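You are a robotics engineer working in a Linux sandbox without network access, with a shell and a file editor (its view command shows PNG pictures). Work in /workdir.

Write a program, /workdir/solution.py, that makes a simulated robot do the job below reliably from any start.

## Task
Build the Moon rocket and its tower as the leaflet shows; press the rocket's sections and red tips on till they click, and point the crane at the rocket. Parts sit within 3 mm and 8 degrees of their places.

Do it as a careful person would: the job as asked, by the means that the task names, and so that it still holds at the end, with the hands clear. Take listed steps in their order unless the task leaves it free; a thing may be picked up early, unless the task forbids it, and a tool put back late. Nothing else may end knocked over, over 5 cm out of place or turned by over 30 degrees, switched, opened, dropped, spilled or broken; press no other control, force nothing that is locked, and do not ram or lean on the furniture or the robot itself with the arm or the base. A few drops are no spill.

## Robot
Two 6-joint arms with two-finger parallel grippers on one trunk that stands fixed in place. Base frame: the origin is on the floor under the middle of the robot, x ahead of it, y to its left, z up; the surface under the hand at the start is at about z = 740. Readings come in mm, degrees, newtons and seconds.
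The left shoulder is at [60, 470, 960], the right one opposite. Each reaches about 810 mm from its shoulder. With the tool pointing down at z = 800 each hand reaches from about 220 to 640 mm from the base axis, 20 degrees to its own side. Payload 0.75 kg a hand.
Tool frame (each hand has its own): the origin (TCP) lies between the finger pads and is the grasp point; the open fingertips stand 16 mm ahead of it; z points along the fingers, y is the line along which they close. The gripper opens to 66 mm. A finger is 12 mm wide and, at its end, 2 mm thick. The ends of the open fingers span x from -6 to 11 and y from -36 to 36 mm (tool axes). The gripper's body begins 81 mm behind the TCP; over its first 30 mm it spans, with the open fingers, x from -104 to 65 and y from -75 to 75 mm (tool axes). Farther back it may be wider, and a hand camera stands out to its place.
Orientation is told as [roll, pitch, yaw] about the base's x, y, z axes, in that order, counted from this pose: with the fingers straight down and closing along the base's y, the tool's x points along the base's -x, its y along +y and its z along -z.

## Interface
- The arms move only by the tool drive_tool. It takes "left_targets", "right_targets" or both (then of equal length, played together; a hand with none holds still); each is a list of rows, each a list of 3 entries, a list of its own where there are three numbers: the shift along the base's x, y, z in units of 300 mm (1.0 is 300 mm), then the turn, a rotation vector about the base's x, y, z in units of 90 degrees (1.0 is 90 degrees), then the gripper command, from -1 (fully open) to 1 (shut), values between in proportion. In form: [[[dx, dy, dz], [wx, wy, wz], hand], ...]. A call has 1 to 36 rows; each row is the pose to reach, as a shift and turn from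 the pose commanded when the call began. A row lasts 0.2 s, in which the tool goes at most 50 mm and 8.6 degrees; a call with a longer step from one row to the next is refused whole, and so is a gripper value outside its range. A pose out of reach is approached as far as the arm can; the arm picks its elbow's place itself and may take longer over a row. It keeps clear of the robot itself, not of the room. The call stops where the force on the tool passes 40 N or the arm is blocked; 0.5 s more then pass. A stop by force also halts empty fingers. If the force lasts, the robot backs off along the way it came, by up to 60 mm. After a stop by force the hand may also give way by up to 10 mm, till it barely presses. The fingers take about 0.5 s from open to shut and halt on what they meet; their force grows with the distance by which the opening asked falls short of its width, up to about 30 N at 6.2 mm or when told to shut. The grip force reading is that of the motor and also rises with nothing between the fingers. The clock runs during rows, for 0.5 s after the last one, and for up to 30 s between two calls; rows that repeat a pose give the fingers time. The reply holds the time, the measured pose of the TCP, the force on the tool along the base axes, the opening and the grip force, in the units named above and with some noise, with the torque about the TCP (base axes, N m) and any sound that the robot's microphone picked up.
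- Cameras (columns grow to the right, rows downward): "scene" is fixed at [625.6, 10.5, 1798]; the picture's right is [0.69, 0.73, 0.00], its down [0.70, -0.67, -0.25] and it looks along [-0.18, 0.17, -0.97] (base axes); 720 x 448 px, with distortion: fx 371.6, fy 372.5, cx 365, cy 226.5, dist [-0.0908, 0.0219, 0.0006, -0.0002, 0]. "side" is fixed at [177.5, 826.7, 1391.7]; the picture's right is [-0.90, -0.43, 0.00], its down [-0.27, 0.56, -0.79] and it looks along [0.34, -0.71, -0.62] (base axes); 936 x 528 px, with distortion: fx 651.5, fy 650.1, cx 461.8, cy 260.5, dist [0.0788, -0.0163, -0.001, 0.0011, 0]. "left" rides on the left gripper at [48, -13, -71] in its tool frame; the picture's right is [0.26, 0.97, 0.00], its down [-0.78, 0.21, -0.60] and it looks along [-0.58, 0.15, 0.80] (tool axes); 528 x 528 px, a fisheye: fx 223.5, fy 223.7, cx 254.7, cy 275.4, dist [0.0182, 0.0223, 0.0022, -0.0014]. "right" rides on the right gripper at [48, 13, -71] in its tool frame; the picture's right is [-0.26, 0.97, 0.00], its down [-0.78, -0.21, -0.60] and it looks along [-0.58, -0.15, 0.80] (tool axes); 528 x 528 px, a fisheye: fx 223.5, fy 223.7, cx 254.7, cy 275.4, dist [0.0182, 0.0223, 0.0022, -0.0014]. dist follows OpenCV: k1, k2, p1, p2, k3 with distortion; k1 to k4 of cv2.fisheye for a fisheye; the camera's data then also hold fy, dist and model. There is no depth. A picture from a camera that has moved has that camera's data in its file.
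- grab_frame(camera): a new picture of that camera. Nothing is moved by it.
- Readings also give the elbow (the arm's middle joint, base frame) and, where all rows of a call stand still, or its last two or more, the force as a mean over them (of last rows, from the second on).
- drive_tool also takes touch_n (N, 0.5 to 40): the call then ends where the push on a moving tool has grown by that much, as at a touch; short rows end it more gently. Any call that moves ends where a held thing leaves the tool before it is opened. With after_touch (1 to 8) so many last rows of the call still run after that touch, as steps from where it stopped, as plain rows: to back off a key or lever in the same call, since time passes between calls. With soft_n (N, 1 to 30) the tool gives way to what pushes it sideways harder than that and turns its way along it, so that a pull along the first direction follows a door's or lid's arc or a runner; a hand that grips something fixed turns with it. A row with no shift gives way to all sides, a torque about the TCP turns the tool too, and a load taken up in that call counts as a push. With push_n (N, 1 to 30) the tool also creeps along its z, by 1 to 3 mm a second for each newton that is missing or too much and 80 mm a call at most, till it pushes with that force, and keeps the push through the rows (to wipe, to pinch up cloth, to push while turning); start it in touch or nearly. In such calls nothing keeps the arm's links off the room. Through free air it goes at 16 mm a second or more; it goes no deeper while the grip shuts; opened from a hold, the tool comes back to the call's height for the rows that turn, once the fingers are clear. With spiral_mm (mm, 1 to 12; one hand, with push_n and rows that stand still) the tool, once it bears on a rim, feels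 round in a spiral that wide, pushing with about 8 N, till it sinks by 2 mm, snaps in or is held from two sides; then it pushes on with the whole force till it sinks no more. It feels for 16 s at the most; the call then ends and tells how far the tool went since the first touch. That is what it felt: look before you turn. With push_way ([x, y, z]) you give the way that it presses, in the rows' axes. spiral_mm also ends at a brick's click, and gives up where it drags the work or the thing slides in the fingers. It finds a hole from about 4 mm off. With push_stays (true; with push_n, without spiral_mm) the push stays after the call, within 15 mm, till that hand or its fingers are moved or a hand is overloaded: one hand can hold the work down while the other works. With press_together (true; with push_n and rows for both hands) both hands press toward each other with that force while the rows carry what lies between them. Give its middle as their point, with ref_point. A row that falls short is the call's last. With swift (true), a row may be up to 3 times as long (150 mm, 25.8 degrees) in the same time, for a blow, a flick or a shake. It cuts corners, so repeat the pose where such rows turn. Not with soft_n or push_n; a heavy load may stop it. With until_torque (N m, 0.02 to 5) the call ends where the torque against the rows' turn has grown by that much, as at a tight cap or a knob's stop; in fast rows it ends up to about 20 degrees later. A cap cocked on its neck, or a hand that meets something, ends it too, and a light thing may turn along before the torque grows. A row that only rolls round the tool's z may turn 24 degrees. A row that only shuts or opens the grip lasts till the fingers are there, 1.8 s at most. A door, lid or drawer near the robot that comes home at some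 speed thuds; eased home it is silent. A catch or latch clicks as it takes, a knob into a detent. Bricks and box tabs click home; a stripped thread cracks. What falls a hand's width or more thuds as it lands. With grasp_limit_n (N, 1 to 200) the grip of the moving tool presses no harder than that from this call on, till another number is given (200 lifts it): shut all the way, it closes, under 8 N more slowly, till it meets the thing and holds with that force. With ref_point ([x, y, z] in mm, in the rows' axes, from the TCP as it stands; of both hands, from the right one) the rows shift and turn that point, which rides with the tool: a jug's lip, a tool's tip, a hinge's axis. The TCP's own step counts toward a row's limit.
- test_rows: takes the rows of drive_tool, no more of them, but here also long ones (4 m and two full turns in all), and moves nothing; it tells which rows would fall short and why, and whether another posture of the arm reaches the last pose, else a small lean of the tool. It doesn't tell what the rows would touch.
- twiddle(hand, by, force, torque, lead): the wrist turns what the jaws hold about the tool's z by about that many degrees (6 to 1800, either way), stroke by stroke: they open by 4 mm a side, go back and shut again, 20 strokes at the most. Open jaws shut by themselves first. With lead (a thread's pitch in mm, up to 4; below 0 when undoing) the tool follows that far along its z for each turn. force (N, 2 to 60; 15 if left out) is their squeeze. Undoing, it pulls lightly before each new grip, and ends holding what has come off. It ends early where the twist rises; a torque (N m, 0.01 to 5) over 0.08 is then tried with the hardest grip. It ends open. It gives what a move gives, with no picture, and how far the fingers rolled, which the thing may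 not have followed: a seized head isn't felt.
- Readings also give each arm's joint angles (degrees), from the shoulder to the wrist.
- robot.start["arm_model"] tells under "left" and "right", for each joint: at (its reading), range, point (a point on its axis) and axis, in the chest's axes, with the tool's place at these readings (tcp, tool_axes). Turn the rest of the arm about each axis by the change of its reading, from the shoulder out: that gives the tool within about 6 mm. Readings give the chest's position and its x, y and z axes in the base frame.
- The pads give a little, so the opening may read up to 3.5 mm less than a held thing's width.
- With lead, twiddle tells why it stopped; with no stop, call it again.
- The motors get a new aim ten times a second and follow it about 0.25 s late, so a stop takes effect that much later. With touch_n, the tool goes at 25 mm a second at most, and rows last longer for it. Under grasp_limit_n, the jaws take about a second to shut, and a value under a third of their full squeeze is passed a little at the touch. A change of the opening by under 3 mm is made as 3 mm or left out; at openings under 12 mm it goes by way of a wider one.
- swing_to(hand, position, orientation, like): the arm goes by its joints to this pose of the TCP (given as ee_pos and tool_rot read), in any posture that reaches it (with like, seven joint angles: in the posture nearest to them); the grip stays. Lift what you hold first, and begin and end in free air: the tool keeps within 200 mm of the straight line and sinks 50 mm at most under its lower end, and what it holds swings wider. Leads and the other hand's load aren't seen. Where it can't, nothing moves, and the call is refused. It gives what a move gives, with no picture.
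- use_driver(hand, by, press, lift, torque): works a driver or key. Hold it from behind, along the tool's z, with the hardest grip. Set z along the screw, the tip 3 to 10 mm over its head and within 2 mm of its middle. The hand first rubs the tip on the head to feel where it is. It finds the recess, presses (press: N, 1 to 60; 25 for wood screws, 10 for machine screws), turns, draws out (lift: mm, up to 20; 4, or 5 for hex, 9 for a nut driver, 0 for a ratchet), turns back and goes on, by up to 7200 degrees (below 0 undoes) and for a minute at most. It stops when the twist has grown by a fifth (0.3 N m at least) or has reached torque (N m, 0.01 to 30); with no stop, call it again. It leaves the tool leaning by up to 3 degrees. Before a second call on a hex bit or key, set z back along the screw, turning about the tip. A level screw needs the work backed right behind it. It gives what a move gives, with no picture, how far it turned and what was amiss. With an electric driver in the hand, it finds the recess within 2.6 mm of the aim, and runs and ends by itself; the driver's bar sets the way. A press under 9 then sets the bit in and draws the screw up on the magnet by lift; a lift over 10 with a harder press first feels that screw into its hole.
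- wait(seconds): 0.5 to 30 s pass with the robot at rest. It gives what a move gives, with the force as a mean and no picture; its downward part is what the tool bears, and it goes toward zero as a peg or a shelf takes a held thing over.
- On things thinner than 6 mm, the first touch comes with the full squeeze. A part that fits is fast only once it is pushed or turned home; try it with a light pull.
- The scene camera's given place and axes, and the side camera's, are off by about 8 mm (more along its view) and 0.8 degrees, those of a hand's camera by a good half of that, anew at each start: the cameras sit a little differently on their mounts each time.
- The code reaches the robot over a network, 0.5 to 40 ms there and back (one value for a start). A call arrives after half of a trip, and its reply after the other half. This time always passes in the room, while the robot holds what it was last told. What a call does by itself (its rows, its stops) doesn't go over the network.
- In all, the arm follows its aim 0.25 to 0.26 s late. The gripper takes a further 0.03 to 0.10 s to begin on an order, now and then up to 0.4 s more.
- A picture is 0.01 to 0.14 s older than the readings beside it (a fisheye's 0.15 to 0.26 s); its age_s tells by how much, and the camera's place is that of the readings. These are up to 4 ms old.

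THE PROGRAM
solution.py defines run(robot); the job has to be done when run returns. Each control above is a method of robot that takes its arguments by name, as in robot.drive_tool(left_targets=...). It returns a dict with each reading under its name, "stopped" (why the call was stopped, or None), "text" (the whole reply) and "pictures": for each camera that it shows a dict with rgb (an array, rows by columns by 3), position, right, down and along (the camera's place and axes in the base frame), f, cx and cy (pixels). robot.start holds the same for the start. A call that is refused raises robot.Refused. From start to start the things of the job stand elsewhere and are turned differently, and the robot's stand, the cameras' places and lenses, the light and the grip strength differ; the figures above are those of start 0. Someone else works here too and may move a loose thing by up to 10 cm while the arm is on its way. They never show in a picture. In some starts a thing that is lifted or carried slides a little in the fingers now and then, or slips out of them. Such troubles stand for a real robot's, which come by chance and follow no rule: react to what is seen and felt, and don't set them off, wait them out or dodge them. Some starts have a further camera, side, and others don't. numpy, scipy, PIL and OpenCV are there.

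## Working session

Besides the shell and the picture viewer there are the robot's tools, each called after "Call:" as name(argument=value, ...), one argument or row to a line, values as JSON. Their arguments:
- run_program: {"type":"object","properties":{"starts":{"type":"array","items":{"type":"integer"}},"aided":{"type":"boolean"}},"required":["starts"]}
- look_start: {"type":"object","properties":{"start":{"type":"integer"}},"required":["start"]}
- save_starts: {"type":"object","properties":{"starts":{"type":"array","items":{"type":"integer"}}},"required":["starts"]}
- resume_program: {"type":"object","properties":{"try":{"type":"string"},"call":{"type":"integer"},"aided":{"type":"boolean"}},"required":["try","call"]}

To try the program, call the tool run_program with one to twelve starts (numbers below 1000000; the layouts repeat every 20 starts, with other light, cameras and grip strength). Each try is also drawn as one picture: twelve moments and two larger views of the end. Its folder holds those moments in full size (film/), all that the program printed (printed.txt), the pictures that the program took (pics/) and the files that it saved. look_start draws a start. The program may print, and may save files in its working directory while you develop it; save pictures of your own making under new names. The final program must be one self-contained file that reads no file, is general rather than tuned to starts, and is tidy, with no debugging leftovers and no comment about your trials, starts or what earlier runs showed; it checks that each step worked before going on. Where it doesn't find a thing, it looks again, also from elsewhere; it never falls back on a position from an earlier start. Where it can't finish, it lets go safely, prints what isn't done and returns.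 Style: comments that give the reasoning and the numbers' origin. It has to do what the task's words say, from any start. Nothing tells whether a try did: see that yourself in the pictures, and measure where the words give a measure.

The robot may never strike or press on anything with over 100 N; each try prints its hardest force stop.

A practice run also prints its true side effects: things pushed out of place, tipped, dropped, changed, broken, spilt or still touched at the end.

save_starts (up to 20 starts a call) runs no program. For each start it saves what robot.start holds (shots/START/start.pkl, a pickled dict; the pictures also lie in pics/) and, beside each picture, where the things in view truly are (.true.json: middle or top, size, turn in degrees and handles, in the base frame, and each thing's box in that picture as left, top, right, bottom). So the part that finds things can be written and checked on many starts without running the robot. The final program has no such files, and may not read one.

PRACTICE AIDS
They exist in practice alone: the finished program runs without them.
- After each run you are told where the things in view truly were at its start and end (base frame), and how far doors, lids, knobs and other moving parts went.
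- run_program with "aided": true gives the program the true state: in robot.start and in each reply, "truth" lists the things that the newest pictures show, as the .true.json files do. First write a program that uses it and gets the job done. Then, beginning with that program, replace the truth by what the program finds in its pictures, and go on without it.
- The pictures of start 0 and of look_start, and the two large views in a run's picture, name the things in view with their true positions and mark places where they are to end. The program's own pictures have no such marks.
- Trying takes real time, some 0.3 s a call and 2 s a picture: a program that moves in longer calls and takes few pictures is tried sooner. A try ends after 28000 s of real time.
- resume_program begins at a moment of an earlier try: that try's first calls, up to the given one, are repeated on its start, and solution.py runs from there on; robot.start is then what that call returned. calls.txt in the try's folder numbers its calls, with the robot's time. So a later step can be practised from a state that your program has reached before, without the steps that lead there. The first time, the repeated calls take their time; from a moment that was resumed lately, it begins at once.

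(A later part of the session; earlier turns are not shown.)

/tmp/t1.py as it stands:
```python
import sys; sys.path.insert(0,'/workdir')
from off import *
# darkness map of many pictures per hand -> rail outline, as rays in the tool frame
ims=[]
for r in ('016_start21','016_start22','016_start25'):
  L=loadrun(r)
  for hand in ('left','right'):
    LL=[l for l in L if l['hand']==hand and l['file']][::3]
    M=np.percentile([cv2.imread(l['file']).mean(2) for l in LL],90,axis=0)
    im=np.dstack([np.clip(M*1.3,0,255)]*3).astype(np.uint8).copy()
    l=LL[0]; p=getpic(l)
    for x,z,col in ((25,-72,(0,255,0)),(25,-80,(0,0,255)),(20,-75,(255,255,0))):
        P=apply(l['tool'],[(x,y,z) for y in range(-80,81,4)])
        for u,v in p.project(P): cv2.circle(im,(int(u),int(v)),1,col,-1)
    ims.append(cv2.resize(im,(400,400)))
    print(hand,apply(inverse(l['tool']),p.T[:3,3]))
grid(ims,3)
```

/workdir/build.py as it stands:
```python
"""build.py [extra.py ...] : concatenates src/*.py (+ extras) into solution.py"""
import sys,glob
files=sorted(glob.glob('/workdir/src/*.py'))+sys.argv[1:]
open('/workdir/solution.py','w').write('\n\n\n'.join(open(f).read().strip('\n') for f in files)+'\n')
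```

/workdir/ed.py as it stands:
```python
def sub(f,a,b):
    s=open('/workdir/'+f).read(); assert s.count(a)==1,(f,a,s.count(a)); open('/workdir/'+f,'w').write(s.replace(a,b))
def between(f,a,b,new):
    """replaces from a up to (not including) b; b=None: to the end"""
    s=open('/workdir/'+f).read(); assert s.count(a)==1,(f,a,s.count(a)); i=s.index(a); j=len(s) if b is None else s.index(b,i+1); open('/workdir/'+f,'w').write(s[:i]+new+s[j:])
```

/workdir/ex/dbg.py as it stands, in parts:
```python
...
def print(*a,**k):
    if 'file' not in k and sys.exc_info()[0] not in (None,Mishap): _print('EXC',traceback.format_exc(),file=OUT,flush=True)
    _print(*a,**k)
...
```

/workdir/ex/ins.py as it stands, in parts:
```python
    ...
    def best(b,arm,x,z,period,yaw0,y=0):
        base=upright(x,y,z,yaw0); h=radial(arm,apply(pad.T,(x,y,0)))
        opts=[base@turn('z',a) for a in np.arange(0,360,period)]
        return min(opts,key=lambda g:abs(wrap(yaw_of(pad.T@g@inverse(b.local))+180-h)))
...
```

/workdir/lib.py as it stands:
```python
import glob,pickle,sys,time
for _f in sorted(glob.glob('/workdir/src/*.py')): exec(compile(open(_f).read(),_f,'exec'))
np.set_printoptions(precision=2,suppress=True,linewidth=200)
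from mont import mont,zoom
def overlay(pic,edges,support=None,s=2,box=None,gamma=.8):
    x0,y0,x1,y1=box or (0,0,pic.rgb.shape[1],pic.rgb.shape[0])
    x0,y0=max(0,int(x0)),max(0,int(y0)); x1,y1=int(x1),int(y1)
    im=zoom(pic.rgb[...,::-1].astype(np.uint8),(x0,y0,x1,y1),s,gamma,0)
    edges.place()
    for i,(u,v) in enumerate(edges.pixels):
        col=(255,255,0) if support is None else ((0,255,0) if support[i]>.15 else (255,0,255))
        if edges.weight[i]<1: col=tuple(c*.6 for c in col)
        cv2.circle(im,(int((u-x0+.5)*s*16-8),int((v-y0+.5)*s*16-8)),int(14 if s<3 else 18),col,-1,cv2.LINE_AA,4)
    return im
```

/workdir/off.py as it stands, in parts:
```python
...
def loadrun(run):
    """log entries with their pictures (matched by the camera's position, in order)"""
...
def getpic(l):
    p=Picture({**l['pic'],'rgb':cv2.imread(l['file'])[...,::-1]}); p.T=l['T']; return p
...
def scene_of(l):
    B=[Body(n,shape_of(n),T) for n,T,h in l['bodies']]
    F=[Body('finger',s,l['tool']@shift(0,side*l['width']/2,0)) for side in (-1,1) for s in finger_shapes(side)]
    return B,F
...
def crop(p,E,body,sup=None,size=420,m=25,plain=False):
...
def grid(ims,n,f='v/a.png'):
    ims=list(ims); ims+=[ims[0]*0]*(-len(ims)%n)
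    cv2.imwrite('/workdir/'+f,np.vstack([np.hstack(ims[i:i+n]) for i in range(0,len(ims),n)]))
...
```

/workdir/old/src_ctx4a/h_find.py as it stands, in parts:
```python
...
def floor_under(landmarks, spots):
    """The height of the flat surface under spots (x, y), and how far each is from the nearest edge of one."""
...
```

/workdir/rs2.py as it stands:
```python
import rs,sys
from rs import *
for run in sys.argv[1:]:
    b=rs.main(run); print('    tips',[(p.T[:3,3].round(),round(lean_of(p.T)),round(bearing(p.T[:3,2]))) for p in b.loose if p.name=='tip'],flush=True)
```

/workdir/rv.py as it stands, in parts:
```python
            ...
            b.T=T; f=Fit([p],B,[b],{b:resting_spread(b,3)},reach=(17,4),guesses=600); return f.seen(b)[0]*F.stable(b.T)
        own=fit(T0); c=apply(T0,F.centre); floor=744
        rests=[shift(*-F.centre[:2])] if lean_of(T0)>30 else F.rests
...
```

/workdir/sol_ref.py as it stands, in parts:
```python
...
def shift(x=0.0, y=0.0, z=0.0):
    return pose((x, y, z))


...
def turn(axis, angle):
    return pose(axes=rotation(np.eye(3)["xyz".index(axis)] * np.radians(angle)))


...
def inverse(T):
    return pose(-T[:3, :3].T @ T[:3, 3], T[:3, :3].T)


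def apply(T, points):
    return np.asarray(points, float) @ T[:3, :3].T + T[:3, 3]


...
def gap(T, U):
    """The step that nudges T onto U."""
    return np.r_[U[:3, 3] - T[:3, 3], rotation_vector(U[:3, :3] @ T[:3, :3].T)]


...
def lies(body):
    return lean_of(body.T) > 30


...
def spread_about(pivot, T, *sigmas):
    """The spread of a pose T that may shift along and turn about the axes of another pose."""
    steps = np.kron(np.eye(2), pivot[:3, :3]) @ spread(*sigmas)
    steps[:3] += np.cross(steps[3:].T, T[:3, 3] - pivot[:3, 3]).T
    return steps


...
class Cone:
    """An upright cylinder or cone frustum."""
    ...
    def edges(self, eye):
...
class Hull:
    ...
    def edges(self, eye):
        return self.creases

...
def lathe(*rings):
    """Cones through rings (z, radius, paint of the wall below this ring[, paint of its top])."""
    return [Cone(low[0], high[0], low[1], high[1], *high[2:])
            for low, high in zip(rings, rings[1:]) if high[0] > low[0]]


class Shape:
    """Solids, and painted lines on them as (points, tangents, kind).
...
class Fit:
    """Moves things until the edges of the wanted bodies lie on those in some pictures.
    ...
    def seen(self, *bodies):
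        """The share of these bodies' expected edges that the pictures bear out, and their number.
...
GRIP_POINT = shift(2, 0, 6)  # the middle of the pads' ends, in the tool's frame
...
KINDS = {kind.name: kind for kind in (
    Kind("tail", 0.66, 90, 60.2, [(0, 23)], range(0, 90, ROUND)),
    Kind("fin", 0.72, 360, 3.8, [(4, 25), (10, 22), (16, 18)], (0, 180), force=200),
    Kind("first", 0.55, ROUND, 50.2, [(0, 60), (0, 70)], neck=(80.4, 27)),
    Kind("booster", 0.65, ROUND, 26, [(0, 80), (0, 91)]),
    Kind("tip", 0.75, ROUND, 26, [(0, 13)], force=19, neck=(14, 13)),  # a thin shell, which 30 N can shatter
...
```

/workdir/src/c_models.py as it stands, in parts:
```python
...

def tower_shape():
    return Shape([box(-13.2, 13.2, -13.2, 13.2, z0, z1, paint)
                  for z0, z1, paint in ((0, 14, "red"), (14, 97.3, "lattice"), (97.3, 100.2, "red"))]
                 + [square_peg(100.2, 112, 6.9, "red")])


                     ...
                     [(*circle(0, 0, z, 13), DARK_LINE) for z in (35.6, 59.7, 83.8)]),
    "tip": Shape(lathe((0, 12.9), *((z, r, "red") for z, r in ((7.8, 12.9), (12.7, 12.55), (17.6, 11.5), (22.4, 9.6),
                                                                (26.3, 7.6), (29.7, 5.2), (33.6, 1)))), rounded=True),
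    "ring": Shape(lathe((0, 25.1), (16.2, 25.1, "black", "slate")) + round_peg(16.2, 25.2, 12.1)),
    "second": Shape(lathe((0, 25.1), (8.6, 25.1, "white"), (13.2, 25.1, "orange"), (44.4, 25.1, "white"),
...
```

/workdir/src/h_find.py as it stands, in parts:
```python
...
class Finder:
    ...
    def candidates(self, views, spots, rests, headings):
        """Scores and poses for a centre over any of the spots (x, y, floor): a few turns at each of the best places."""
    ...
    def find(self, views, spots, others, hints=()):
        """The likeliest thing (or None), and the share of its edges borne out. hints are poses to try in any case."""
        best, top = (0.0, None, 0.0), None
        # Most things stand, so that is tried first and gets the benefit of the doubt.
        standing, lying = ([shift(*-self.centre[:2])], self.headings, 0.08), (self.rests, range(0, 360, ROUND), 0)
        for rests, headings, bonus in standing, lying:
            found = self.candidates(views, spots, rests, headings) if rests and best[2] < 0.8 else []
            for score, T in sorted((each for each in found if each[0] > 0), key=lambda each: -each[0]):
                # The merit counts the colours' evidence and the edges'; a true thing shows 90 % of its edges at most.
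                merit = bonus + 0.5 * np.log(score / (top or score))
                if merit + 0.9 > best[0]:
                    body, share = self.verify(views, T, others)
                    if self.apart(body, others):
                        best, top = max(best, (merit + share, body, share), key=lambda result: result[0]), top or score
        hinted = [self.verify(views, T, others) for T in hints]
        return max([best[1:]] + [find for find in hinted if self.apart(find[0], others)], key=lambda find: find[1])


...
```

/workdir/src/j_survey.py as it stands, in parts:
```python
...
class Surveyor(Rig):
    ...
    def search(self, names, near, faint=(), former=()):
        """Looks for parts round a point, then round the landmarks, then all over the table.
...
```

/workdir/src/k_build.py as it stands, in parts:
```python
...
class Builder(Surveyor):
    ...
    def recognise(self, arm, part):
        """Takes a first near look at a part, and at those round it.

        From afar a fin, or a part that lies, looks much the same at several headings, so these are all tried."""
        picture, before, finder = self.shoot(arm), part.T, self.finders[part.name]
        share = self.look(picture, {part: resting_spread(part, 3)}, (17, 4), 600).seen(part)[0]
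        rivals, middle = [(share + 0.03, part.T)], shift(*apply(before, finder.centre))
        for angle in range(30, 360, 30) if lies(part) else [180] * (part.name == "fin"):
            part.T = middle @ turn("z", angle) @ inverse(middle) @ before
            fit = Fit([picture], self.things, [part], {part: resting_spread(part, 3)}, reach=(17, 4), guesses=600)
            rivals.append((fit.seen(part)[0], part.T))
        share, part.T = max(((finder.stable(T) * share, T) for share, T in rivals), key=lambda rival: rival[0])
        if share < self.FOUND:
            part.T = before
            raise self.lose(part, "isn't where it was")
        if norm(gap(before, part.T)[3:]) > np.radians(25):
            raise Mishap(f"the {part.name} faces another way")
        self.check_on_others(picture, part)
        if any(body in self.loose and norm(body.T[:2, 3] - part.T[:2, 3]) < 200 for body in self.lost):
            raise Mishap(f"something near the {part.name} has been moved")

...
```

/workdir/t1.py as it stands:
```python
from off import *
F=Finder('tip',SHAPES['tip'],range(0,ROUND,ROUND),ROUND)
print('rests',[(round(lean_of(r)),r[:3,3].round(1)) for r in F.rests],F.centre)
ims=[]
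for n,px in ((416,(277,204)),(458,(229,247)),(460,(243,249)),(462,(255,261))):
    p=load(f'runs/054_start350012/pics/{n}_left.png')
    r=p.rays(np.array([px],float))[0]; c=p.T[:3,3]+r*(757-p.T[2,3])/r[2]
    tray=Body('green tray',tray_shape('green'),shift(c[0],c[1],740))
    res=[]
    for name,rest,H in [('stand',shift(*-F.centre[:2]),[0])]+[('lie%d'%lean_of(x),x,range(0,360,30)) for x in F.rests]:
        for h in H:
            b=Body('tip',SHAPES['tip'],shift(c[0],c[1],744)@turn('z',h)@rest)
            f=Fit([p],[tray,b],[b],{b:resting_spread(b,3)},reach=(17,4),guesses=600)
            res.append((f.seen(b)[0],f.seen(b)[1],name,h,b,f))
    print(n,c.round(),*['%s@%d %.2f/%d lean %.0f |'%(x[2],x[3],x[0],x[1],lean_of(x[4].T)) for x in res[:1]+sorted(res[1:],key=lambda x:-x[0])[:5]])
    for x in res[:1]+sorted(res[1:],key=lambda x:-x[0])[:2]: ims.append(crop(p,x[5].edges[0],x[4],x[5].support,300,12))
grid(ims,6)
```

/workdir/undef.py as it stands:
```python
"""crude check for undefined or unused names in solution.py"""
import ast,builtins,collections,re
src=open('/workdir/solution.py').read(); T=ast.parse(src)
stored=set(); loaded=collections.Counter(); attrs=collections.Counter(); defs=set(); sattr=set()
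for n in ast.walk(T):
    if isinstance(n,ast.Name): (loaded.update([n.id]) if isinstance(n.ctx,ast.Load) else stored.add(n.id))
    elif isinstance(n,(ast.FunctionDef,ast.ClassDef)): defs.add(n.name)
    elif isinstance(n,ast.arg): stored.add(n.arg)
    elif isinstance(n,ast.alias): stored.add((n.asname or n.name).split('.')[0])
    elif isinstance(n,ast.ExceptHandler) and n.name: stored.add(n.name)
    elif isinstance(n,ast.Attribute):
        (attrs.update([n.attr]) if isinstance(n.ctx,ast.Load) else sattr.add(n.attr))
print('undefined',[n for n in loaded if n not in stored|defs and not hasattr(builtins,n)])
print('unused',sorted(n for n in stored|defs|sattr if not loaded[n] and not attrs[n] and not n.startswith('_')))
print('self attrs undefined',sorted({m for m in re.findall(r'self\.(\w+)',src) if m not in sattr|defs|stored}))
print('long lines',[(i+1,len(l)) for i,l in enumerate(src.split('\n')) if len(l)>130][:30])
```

View /workdir/v/a.png

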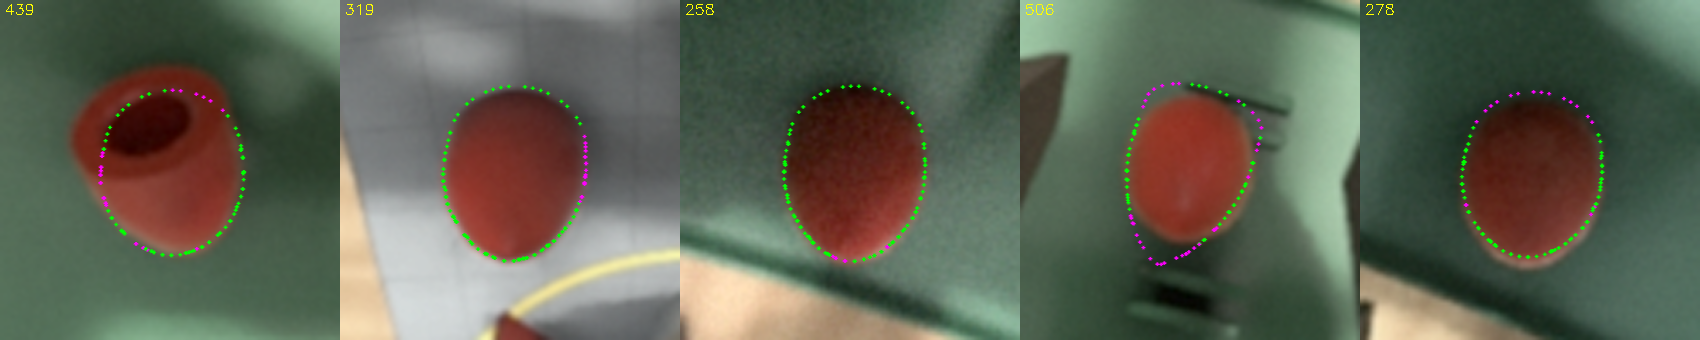

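```bash
cd /workdir; export OMP_NUM_THREADS=1; python - <<'EOF'
from ed import sub
sub('src/c_models.py','''    "tip": Shape(lathe((0, 12.9), *((z, r, "red") for z, r in ((7.8, 12.9), (12.7, 12.55), (17.6, 11.5), (22.4, 9.6),
                                                                (26.3, 7.6), (29.7, 5.2), (33.6, 1)))), rounded=True),
''','''    "tip": tip_shape(),
''')
sub('src/c_models.py','''def tower_shape():''','''def tip_shape():
    """The socket is drawn as a dark disc: by its outline alone, a tip that lies can pass for one that stands."""
    profile = (7.8, 12.9), (12.7, 12.55), (17.6, 11.5), (22.4, 9.6), (26.3, 7.6), (29.7, 5.2), (33.6, 1)
    return Shape(lathe((0, 12.9), *((z, r, "red") for z, r in profile)) + [Cone(-0.02, 0, 7.2, 7.2, "lattice")],
                 rounded=True)


def tower_shape():''')
sub('rv.py',"floor=744","floor=apply(T0,KINDS[name].skin)[:,2].min()")
EOF
(python rv.py tip 0 > rv_a.txt 2>&1 &); python rv.py tip 1 > rv_b.txt 2>&1; sleep 5; cat rv_a.txt rv_b.txt | awk '$5<30' | sort -k11,11nr | head -14; echo; cat rv_a.txt rv_b.txt | awk '$5>=30' | sort -k11,11nr | head -12; cat rv_a.txt rv_b.txt | wc -l; cat rv_a.txt rv_b.txt | awk '$5<30{print $7}' | sort -n | head -20| tr '\n' ' '; echo;  cat rv_a.txt rv_b.txt | awk '$5>=30{print $7"/"$9}' | sort -n | tr '\n' ' '; echo; python t1.py
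```

```text
037_start87 375 tip lean   0 own 0.11 other 0.31 diff  0.20 cpu 0.3
039_start108 437 tip lean   0 own 0.73 other 0.92 diff  0.19 cpu 0.3
039_start107 490 tip lean   0 own 0.32 other 0.48 diff  0.16 cpu 0.3
037_start80 233 tip lean   0 own 0.03 other 0.15 diff  0.12 cpu 0.3
047_start100 246 tip lean   0 own 0.00 other 0.12 diff  0.12 cpu 0.3
038_start91 262 tip lean   0 own 0.07 other 0.18 diff  0.11 cpu 0.3
039_start107 551 tip lean   0 own 0.44 other 0.46 diff  0.02 cpu 0.3
051_start33316 256 tip lean   0 own 0.89 other 0.72 diff -0.16 cpu 0.3
047_start101 275 tip lean   0 own 0.84 other 0.65 diff -0.18 cpu 0.3
037_start82 249 tip lean   0 own 0.96 other 0.74 diff -0.22 cpu 0.3
041_start93 280 tip lean   0 own 1.00 other 0.77 diff -0.23 cpu 0.3
037_start85 265 tip lean   0 own 1.00 other 0.76 diff -0.24 cpu 0.3
047_start105 271 tip lean   0 own 1.00 other 0.76 diff -0.24 cpu 0.3
051_start77704 267 tip lean   0 own 0.96 other 0.72 diff -0.24 cpu 0.3

039_start108 504 tip lean  71 own 0.00 other 0.59 diff  0.59 cpu 0.0
039_start107 695 tip lean 123 own 0.00 other 0.53 diff  0.53 cpu 0.0
037_start82 205 tip lean 104 own 0.02 other 0.00 diff -0.02 cpu 0.0
037_start85 365 tip lean  99 own 0.76 other 0.64 diff -0.12 cpu 0.0
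047_start101 244 tip lean 107 own 0.81 other 0.58 diff -0.23 cpu 0.0
035_start75 245 tip lean 110 own 0.83 other 0.55 diff -0.28 cpu 0.0
039_start107 437 tip lean 105 own 0.84 other 0.52 diff -0.32 cpu 0.0
051_start61207 326 tip lean  99 own 0.85 other 0.53 diff -0.32 cpu 0.0
035_start64 279 tip lean 107 own 0.92 other 0.58 diff -0.34 cpu 0.0
042_start104 866 tip lean  98 own 0.94 other 0.60 diff -0.34 cpu 0.0
039_start108 476 tip lean 110 own 0.89 other 0.54 diff -0.35 cpu 0.0
037_start87 311 tip lean  94 own 0.86 other 0.49 diff -0.37 cpu 0.0
129
0.00 0.03 0.07 0.11 0.32 0.44 0.73 0.84 0.88 0.89 0.92 0.94 0.96 0.96 0.96 0.97 0.98 0.98 0.98 0.98 
0.00/0.53 0.00/0.59 0.02/0.00 0.76/0.64 0.81/0.58 0.83/0.55 0.84/0.47 0.84/0.52 0.85/0.53 0.86/0.49 0.89/0.42 0.89/0.47 0.89/0.54 0.90/0.49 0.91/0.45 0.91/0.46 0.91/0.49 0.92/0.52 0.92/0.58 0.93/0.45 0.94/0.46 0.94/0.56 0.94/0.60 0.95/0.39 0.95/0.42 0.95/0.44 0.96/0.24 0.96/0.39 0.96/0.41 0.96/0.43 0.96/0.48 0.96/0.51 0.96/0.55 0.97/0.39 0.97/0.42 0.97/0.45 0.97/0.49 0.97/0.54 0.99/0.34 0.99/0.46 0.99/0.54 0.99/0.55 0.99/0.55 1.00/0.33 1.00/0.42 1.00/0.43 1.00/0.47 1.00/0.47 1.00/0.49 1.00/0.49 1.00/0.51 1.00/0.56 
rests [(102, array([-12.2,  -0.2,  14.9]))] [ 0.13  0.19 12.53]
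416 [442. 384. 757.] stand@0 0.73/96 lean 0 | lie102@330 0.91/135 lean 100 | lie102@0 0.77/142 lean 105 | lie102@120 0.54/67 lean 104 | lie102@300 0.52/139 lean 107 | lie102@150 0.50/82 lean 99 |
458 [440. 383. 757.] stand@0 0.56/106 lean 0 | lie102@0 0.96/79 lean 105 | lie102@330 0.95/87 lean 105 | lie102@300 0.88/111 lean 105 | lie102@120 0.54/90 lean 102 | lie102@270 0.54/69 lean 102 |
460 [440. 384. 757.] stand@0 0.45/97 lean 0 | lie102@0 0.91/95 lean 105 | lie102@330 0.90/100 lean 105 | lie102@300 0.84/130 lean 104 | lie102@210 0.60/74 lean 112 | lie102@180 0.55/67 lean 105 |
462 [441. 384. 757.] stand@0 0.40/102 lean 0 | lie102@330 0.85/134 lean 103 | lie102@0 0.84/157 lean 103 | lie102@120 0.59/71 lean 98 | lie102@60 0.46/132 lean 94 | lie102@90 0.46/173 lean 107 |
```

View /workdir/v/a.png

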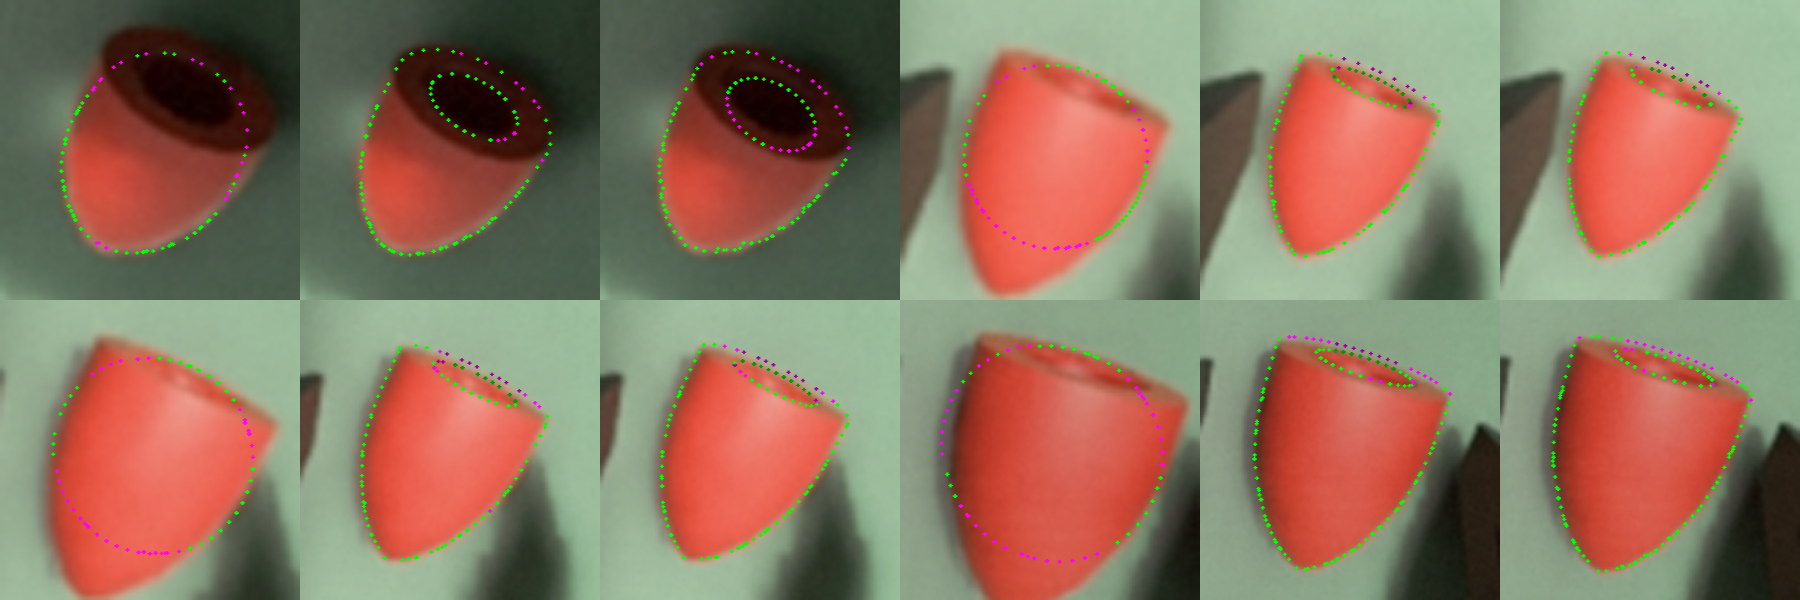

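```bash
cd /workdir; export OMP_NUM_THREADS=1; cat > sk.py <<'EOF'
"""in-hand fits of tips taken lying: effect of the socket's model"""
from off import *
import re
def shape(r,z=0):
    profile = (7.8, 12.9), (12.7, 12.55), (17.6, 11.5), (22.4, 9.6), (26.3, 7.6), (29.7, 5.2), (33.6, 1)
    return Shape(lathe((0, 12.9), *((z, q, "red") for z, q in profile)) + ([Cone(-0.02, 0, r, r, "lattice")] if r else []),rounded=True)
RS=(0,6.8,7.2,7.6,8.0,8.5); S={r:shape(r) for r in RS}; R={r:[] for r in RS}; ims=[]
runs=sorted(f.split('/')[1] for f in glob.glob('runs/0*_start*/log.pkl') if int(f[5:8])>=35)
for run in runs:
    T=[l for l in open(f'runs/{run}/log.txt') if re.search(r'TAKE tip .* lean (9\d|10\d|11\d) .* to red tip',l)]
    if not T or not glob.glob(f'runs/{run}/pics/*.png'): continue
    L=loadrun(run)
    for line in T:
        call=int(line.split()[0])
        H=[l for l in L if call<l['call']<call+22 and l['file'] and any(n=='tip' and h for n,_,h in l['bodies'])][1:3]
        for l in H:
            p=getpic(l); B,Fi=scene_of(l); p.fingers=Fi
            b=next(x for x,(n,_,h) in zip(B,l['bodies']) if n=='tip' and h); T0=b.T; out={}
            for r in RS:
                b.shape=S[r]; b.T=T0; size=1.2
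                f=Fit([p],B,[b],{b:spread_about(l['tool']@GRIP_POINT,b.T,size,.3,size,.4,1.5*size,.4)},reach=(9,3),guesses=300); out[r]=(b.T,f.seen(b))
                if r==7.6 and l is H[0] and len(ims)<18: ims.append(crop(p,f.edges[0],b,f.support,300,10))
            for r in RS:
                d=gap(out[0][0],out[r][0]); ax=l['tool'][:3,1]
                R[r].append((out[r][1][0],d[:2]@np.cross(ax,(0,0,1))[:2],d[2],np.degrees(d[3:]@ax),out[r][1][1]-out[0][1][1]))
for r in RS:
    a=np.array(R[r]); a=a[np.array(R[7.2])[:,4]>8]; print(r,len(a),'share %.2f min %.2f'%(a[:,0].mean(),a[:,0].min()),'mean',a[:,1:4].mean(0),'sd',a[:,1:4].std(0),'max',abs(a[:,1:4]).max(0))
grid(ims,6)
EOF
python sk.py
```

```text
0 20 share 0.88 min 0.47 mean [0. 0. 0.] sd [0. 0. 0.] max [0. 0. 0.]
6.8 20 share 0.76 min 0.48 mean [-0.04 -0.15 -0.48] sd [0.15 0.3  1.25] max [0.37 0.95 4.02]
7.2 20 share 0.76 min 0.44 mean [-0.05 -0.14 -0.37] sd [0.23 0.37 1.35] max [0.81 1.13 4.24]
7.6 20 share 0.77 min 0.38 mean [ 0.03 -0.08 -0.43] sd [0.16 0.44 1.44] max [0.36 1.06 4.25]
8.0 20 share 0.78 min 0.40 mean [ 0.09 -0.14 -0.74] sd [0.12 0.36 1.28] max [0.31 1.02 4.22]
8.5 20 share 0.76 min 0.52 mean [ 0.21  0.03 -0.49] sd [0.29 0.29 1.75] max [0.99 0.77 5.57]
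```

View /workdir/v/a.png

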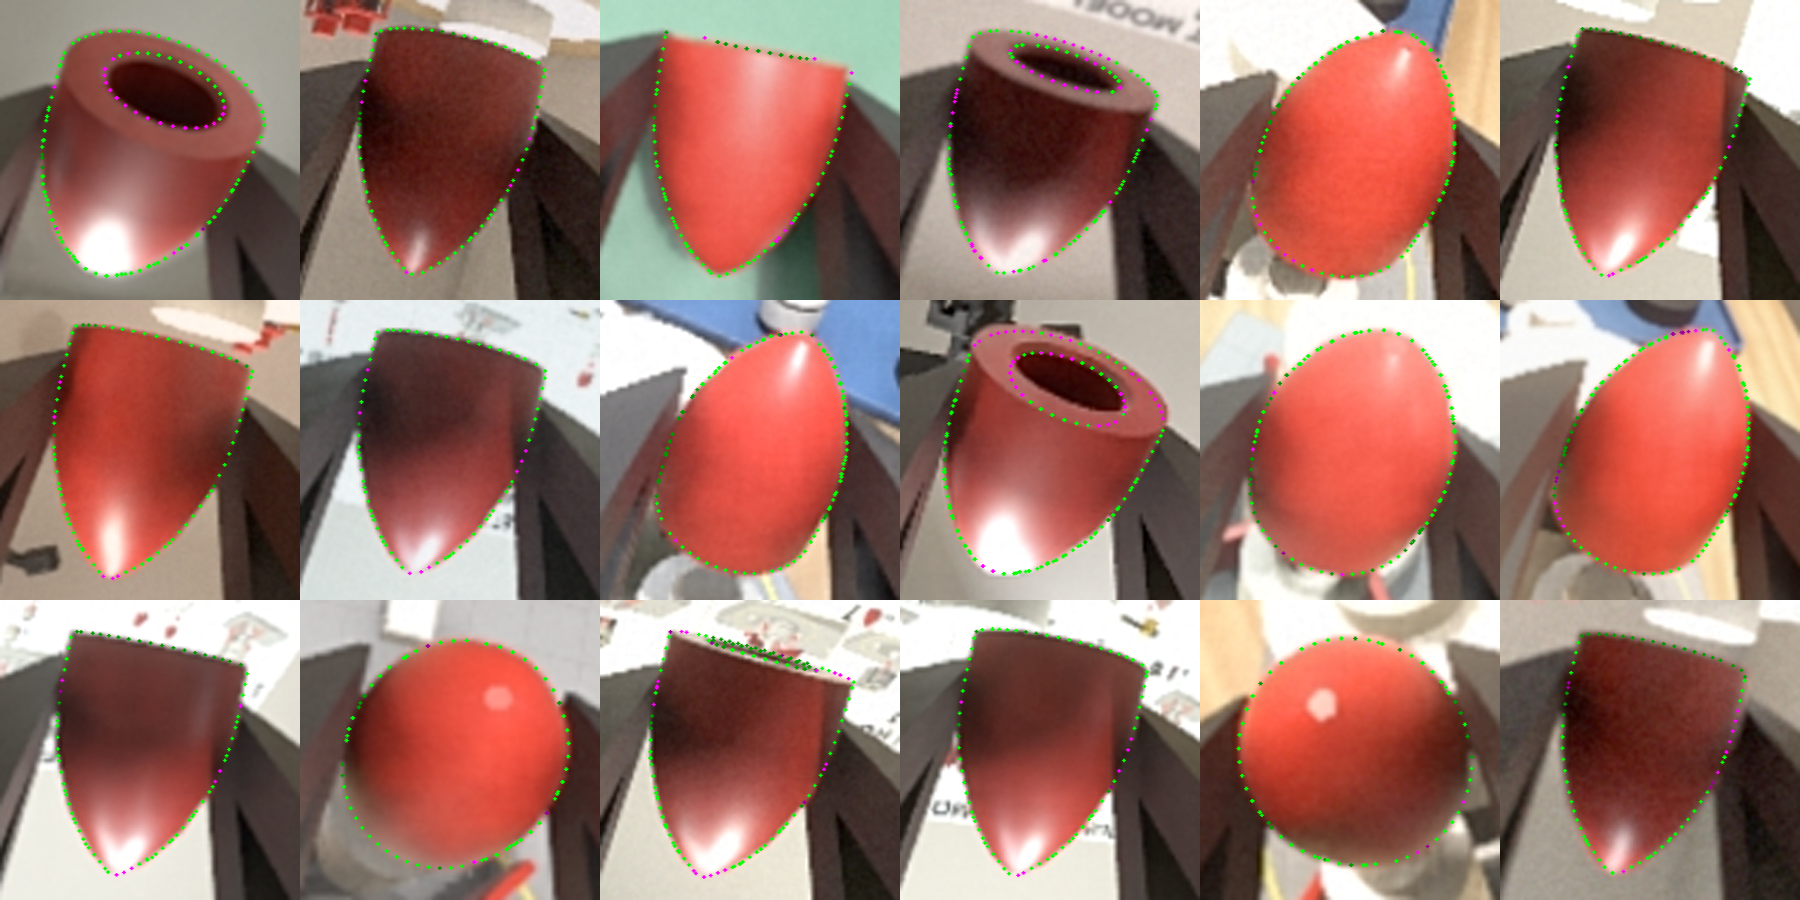

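```bash
cd /workdir; export OMP_NUM_THREADS=1; cp old/src_052/c_models.py src/c_models.py; (python rv.py tip 0 > rv_a.txt 2>&1 &); python rv.py tip 1 > rv_b.txt 2>&1; sleep 5; cat rv_a.txt rv_b.txt | awk '$5<30 && $7>0.45' | sort -k11,11nr | head -8; echo; cat rv_a.txt rv_b.txt | awk '$5>=30' | sort -k11,11nr | head -6; diff -r old/src_052 src | head -60
```

```text
039_start108 437 tip lean   0 own 0.73 other 0.92 diff  0.19 cpu 0.2
051_start33316 256 tip lean   0 own 0.89 other 0.82 diff -0.07 cpu 0.2
042_start103 604 tip lean   0 own 0.98 other 0.87 diff -0.11 cpu 0.2
047_start101 275 tip lean   0 own 0.84 other 0.72 diff -0.11 cpu 0.2
047_start105 271 tip lean   0 own 1.00 other 0.89 diff -0.11 cpu 0.2
035_start75 284 tip lean   0 own 1.00 other 0.88 diff -0.12 cpu 0.2
037_start85 265 tip lean   0 own 1.00 other 0.88 diff -0.12 cpu 0.2
041_start95 285 tip lean   0 own 1.00 other 0.88 diff -0.12 cpu 0.2

039_start108 504 tip lean  71 own 0.00 other 0.59 diff  0.59 cpu 0.0
039_start107 695 tip lean 123 own 0.00 other 0.55 diff  0.55 cpu 0.0
037_start82 205 tip lean 104 own 0.02 other 0.00 diff -0.02 cpu 0.0
042_start107 474 tip lean 107 own 0.84 other 0.50 diff -0.34 cpu 0.0
037_start85 365 tip lean  99 own 1.00 other 0.64 diff -0.36 cpu 0.0
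035_start64 279 tip lean 107 own 0.97 other 0.60 diff -0.37 cpu 0.0
diff -r old/src_052/h_find.py src/h_find.py
121a122,127
>     def stable(self, T):
>         """Whether a thing could rest at a pose; a fin's holder lets it lean a little.
> 
>         An outline is much the same with near and far swapped, so a fit can match it well at a lean that can't be."""
>         return lean_of(T) < 20 or any(abs(lean_of(T) - lean_of(rest)) < 15 for rest in self.rests)
> 
172c178
<         return body, share * count / (count + 10)
---
>         return body, self.stable(body.T) * share * count / (count + 10)
200c206
<     lean, heading = 1.5 * doubt if lies(part) else 0, doubt * min(80 / part.shape.radius, 2.5)
---
>     lean, heading = min(1.5 * doubt, 3) if lies(part) else 0, doubt * min(80 / part.shape.radius, 2.5)
diff -r old/src_052/j_survey.py src/j_survey.py
140c140
<                 if fit.seen(part)[0] < 0.7 or fit.seen(part)[1] < 40:
---
>                 if fit.seen(part)[0] < 0.7 or fit.seen(part)[1] < 40 or not self.finders[part.name].stable(part.T):
diff -r old/src_052/k_build.py src/k_build.py
103c103
<         picture, before = self.shoot(arm), part.T
---
>         picture, before, finder = self.shoot(arm), part.T, self.finders[part.name]
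105c105
<         rivals, middle = [(share + 0.03, part.T)], shift(*apply(before, self.finders[part.name].centre))
---
>         rivals, middle = [(share + 0.03, part.T)], shift(*apply(before, finder.centre))
110c110
<         share, part.T = max(rivals, key=lambda rival: rival[0])
---
>         share, part.T = max(((finder.stable(T) * share, T) for share, T in rivals), key=lambda rival: rival[0])
```

```bash
cd /workdir; export OMP_NUM_THREADS=1; python - <<'EOF'
from ed import sub
sub('src/k_build.py','''        From afar a fin, or a part that lies, looks much the same at several headings, so these are all tried."""
''','''        From afar a fin, or a part that lies, looks much the same at several headings, and a tip whether it lies
        or stands, so these are all tried."""
''')
sub('src/k_build.py','''        rivals, middle = [(share + 0.03, part.T)], shift(*apply(before, finder.centre))
        for angle in range(30, 360, 30) if lies(part) else [180] * (part.name == "fin"):
            part.T = middle @ turn("z", angle) @ inverse(middle) @ before
''','''        rivals, middle = [(share + 0.03, part.T)], apply(before, finder.centre)
        angles = range(30, 360, 30) if lies(part) else [180] * (part.name == "fin")
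        poses = [shift(*middle) @ turn("z", angle) @ shift(*-middle) @ before for angle in angles]
        if part.name == "tip":
            spot = shift(*middle[:2], floor_under(self.landmarks, middle[None, :2])[0][0])
            poses += [spot] if lies(part) else [spot @ turn("z", yaw) @ finder.rests[0] for yaw in range(0, 360, 30)]
        for T in poses:
            part.T = T
''')
sub('src/h_find.py','''        for rests, headings, bonus in standing, lying:
            found = self.candidates(views, spots, rests, headings) if rests and best[2] < 0.8 else []
''','''        enough = 0.9 if self.shape.rounded else 0.8  # a bare outline is matched more easily than one with inner edges
        for rests, headings, bonus in standing, lying:
            found = self.candidates(views, spots, rests, headings) if rests and best[2] < enough else []
''')
EOF
sed -n 98,125p src/k_build.py
(python rs2.py 054_start350012 039_start108 > after_a.txt 2>&1 &) ; python rs2.py 056_start350012 036_start76 > after_b.txt 2>&1; sleep 10; echo AFTER; cat after_a.txt after_b.txt
```

```text
    def recognise(self, arm, part):
        """Takes a first near look at a part, and at those round it.

        From afar a fin, or a part that lies, looks much the same at several headings, and a tip whether it lies
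        or stands, so these are all tried."""
        picture, before, finder = self.shoot(arm), part.T, self.finders[part.name]
        share = self.look(picture, {part: resting_spread(part, 3)}, (17, 4), 600).seen(part)[0]
        rivals, middle = [(share + 0.03, part.T)], apply(before, finder.centre)
        angles = range(30, 360, 30) if lies(part) else [180] * (part.name == "fin")
        poses = [shift(*middle) @ turn("z", angle) @ shift(*-middle) @ before for angle in angles]
        if part.name == "tip":
            spot = shift(*middle[:2], floor_under(self.landmarks, middle[None, :2])[0][0])
            poses += [spot] if lies(part) else [spot @ turn("z", yaw) @ finder.rests[0] for yaw in range(0, 360, 30)]
        for T in poses:
            part.T = T
            fit = Fit([picture], self.things, [part], {part: resting_spread(part, 3)}, reach=(17, 4), guesses=600)
            rivals.append((fit.seen(part)[0], part.T))
        share, part.T = max(((finder.stable(T) * share, T) for share, T in rivals), key=lambda rival: rival[0])
        if share < self.FOUND:
            part.T = before
            raise self.lose(part, "isn't where it was")
        if norm(gap(before, part.T)[3:]) > np.radians(25):
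            raise Mishap(f"the {part.name} faces another way")
        self.check_on_others(picture, part)
        if any(body in self.loose and norm(body.T[:2, 3] - part.T[:2, 3]) < 200 for body in self.lost):
            raise Mishap(f"something near the {part.name} has been moved")

AFTER
054_start350012 p 0.76/0.88 g 0.56/0.70 b 0.35/0.55 off [3.1 1.5] cpu 77 
    fir72 sec69 tai77 tow82 tow82 boo91 boo90 rin91 thi72 cra88 tip97 fin87 fin87 fin92 fin93 cap83 esc70 tip94L  
    tips [(array([396., 324., 744.]), 0, 0), (array([434., 392., 758.]), 100, -25)]
039_start108 p 0.81/0.91 g 0.40/0.60 b 0.59/0.71 off [ 1.4 -4.1] cpu 73 
    fir55 sec82 tai79 tow90 tow85 boo74 boo74 rin92 thi84 cra94 tip97 fin88 fin92 fin82 fin89 cap88 esc83 tip90L  
    tips [(array([543., 305., 744.]), 0, 0), (array([587., 365., 758.]), 99, 79)]
056_start350012 p 0.74/0.87 g 0.49/0.56 b 0.39/0.46 off [2.5 0.8] cpu 76 
    fir76 sec70 tai73 tow85 tow80 boo91 boo90 rin85 thi75 cra89 tip96 fin86 fin91 fin84 fin92 cap85 esc76 tip94L  
    tips [(array([395., 323., 744.]), 0, 0), (array([432., 391., 759.]), 100, -24)]
036_start76 p 0.72/0.89 g 0.69/0.70 b 0.36/0.44 off [ 2.3 -1.5] cpu 77 
    fir65 sec70 tai87 tow84 tow82 boo89 rin90 thi80 cra90 tip97 fin92 fin94 fin89 fin89 cap84 esc81 boo78 tip91L  
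    tips [(array([442., 259., 744.]), 0, 0), (array([486., 332., 759.]), 101, -59)]
```

```bash
cd /workdir; cp -r src old/src_057; python build.py; python undef.py; md5sum solution.py
```

```text
undefined []
unused []
self attrs undefined []
long lines []
5569b1d09806f3399e3ab5a86e8378e1  solution.py
```

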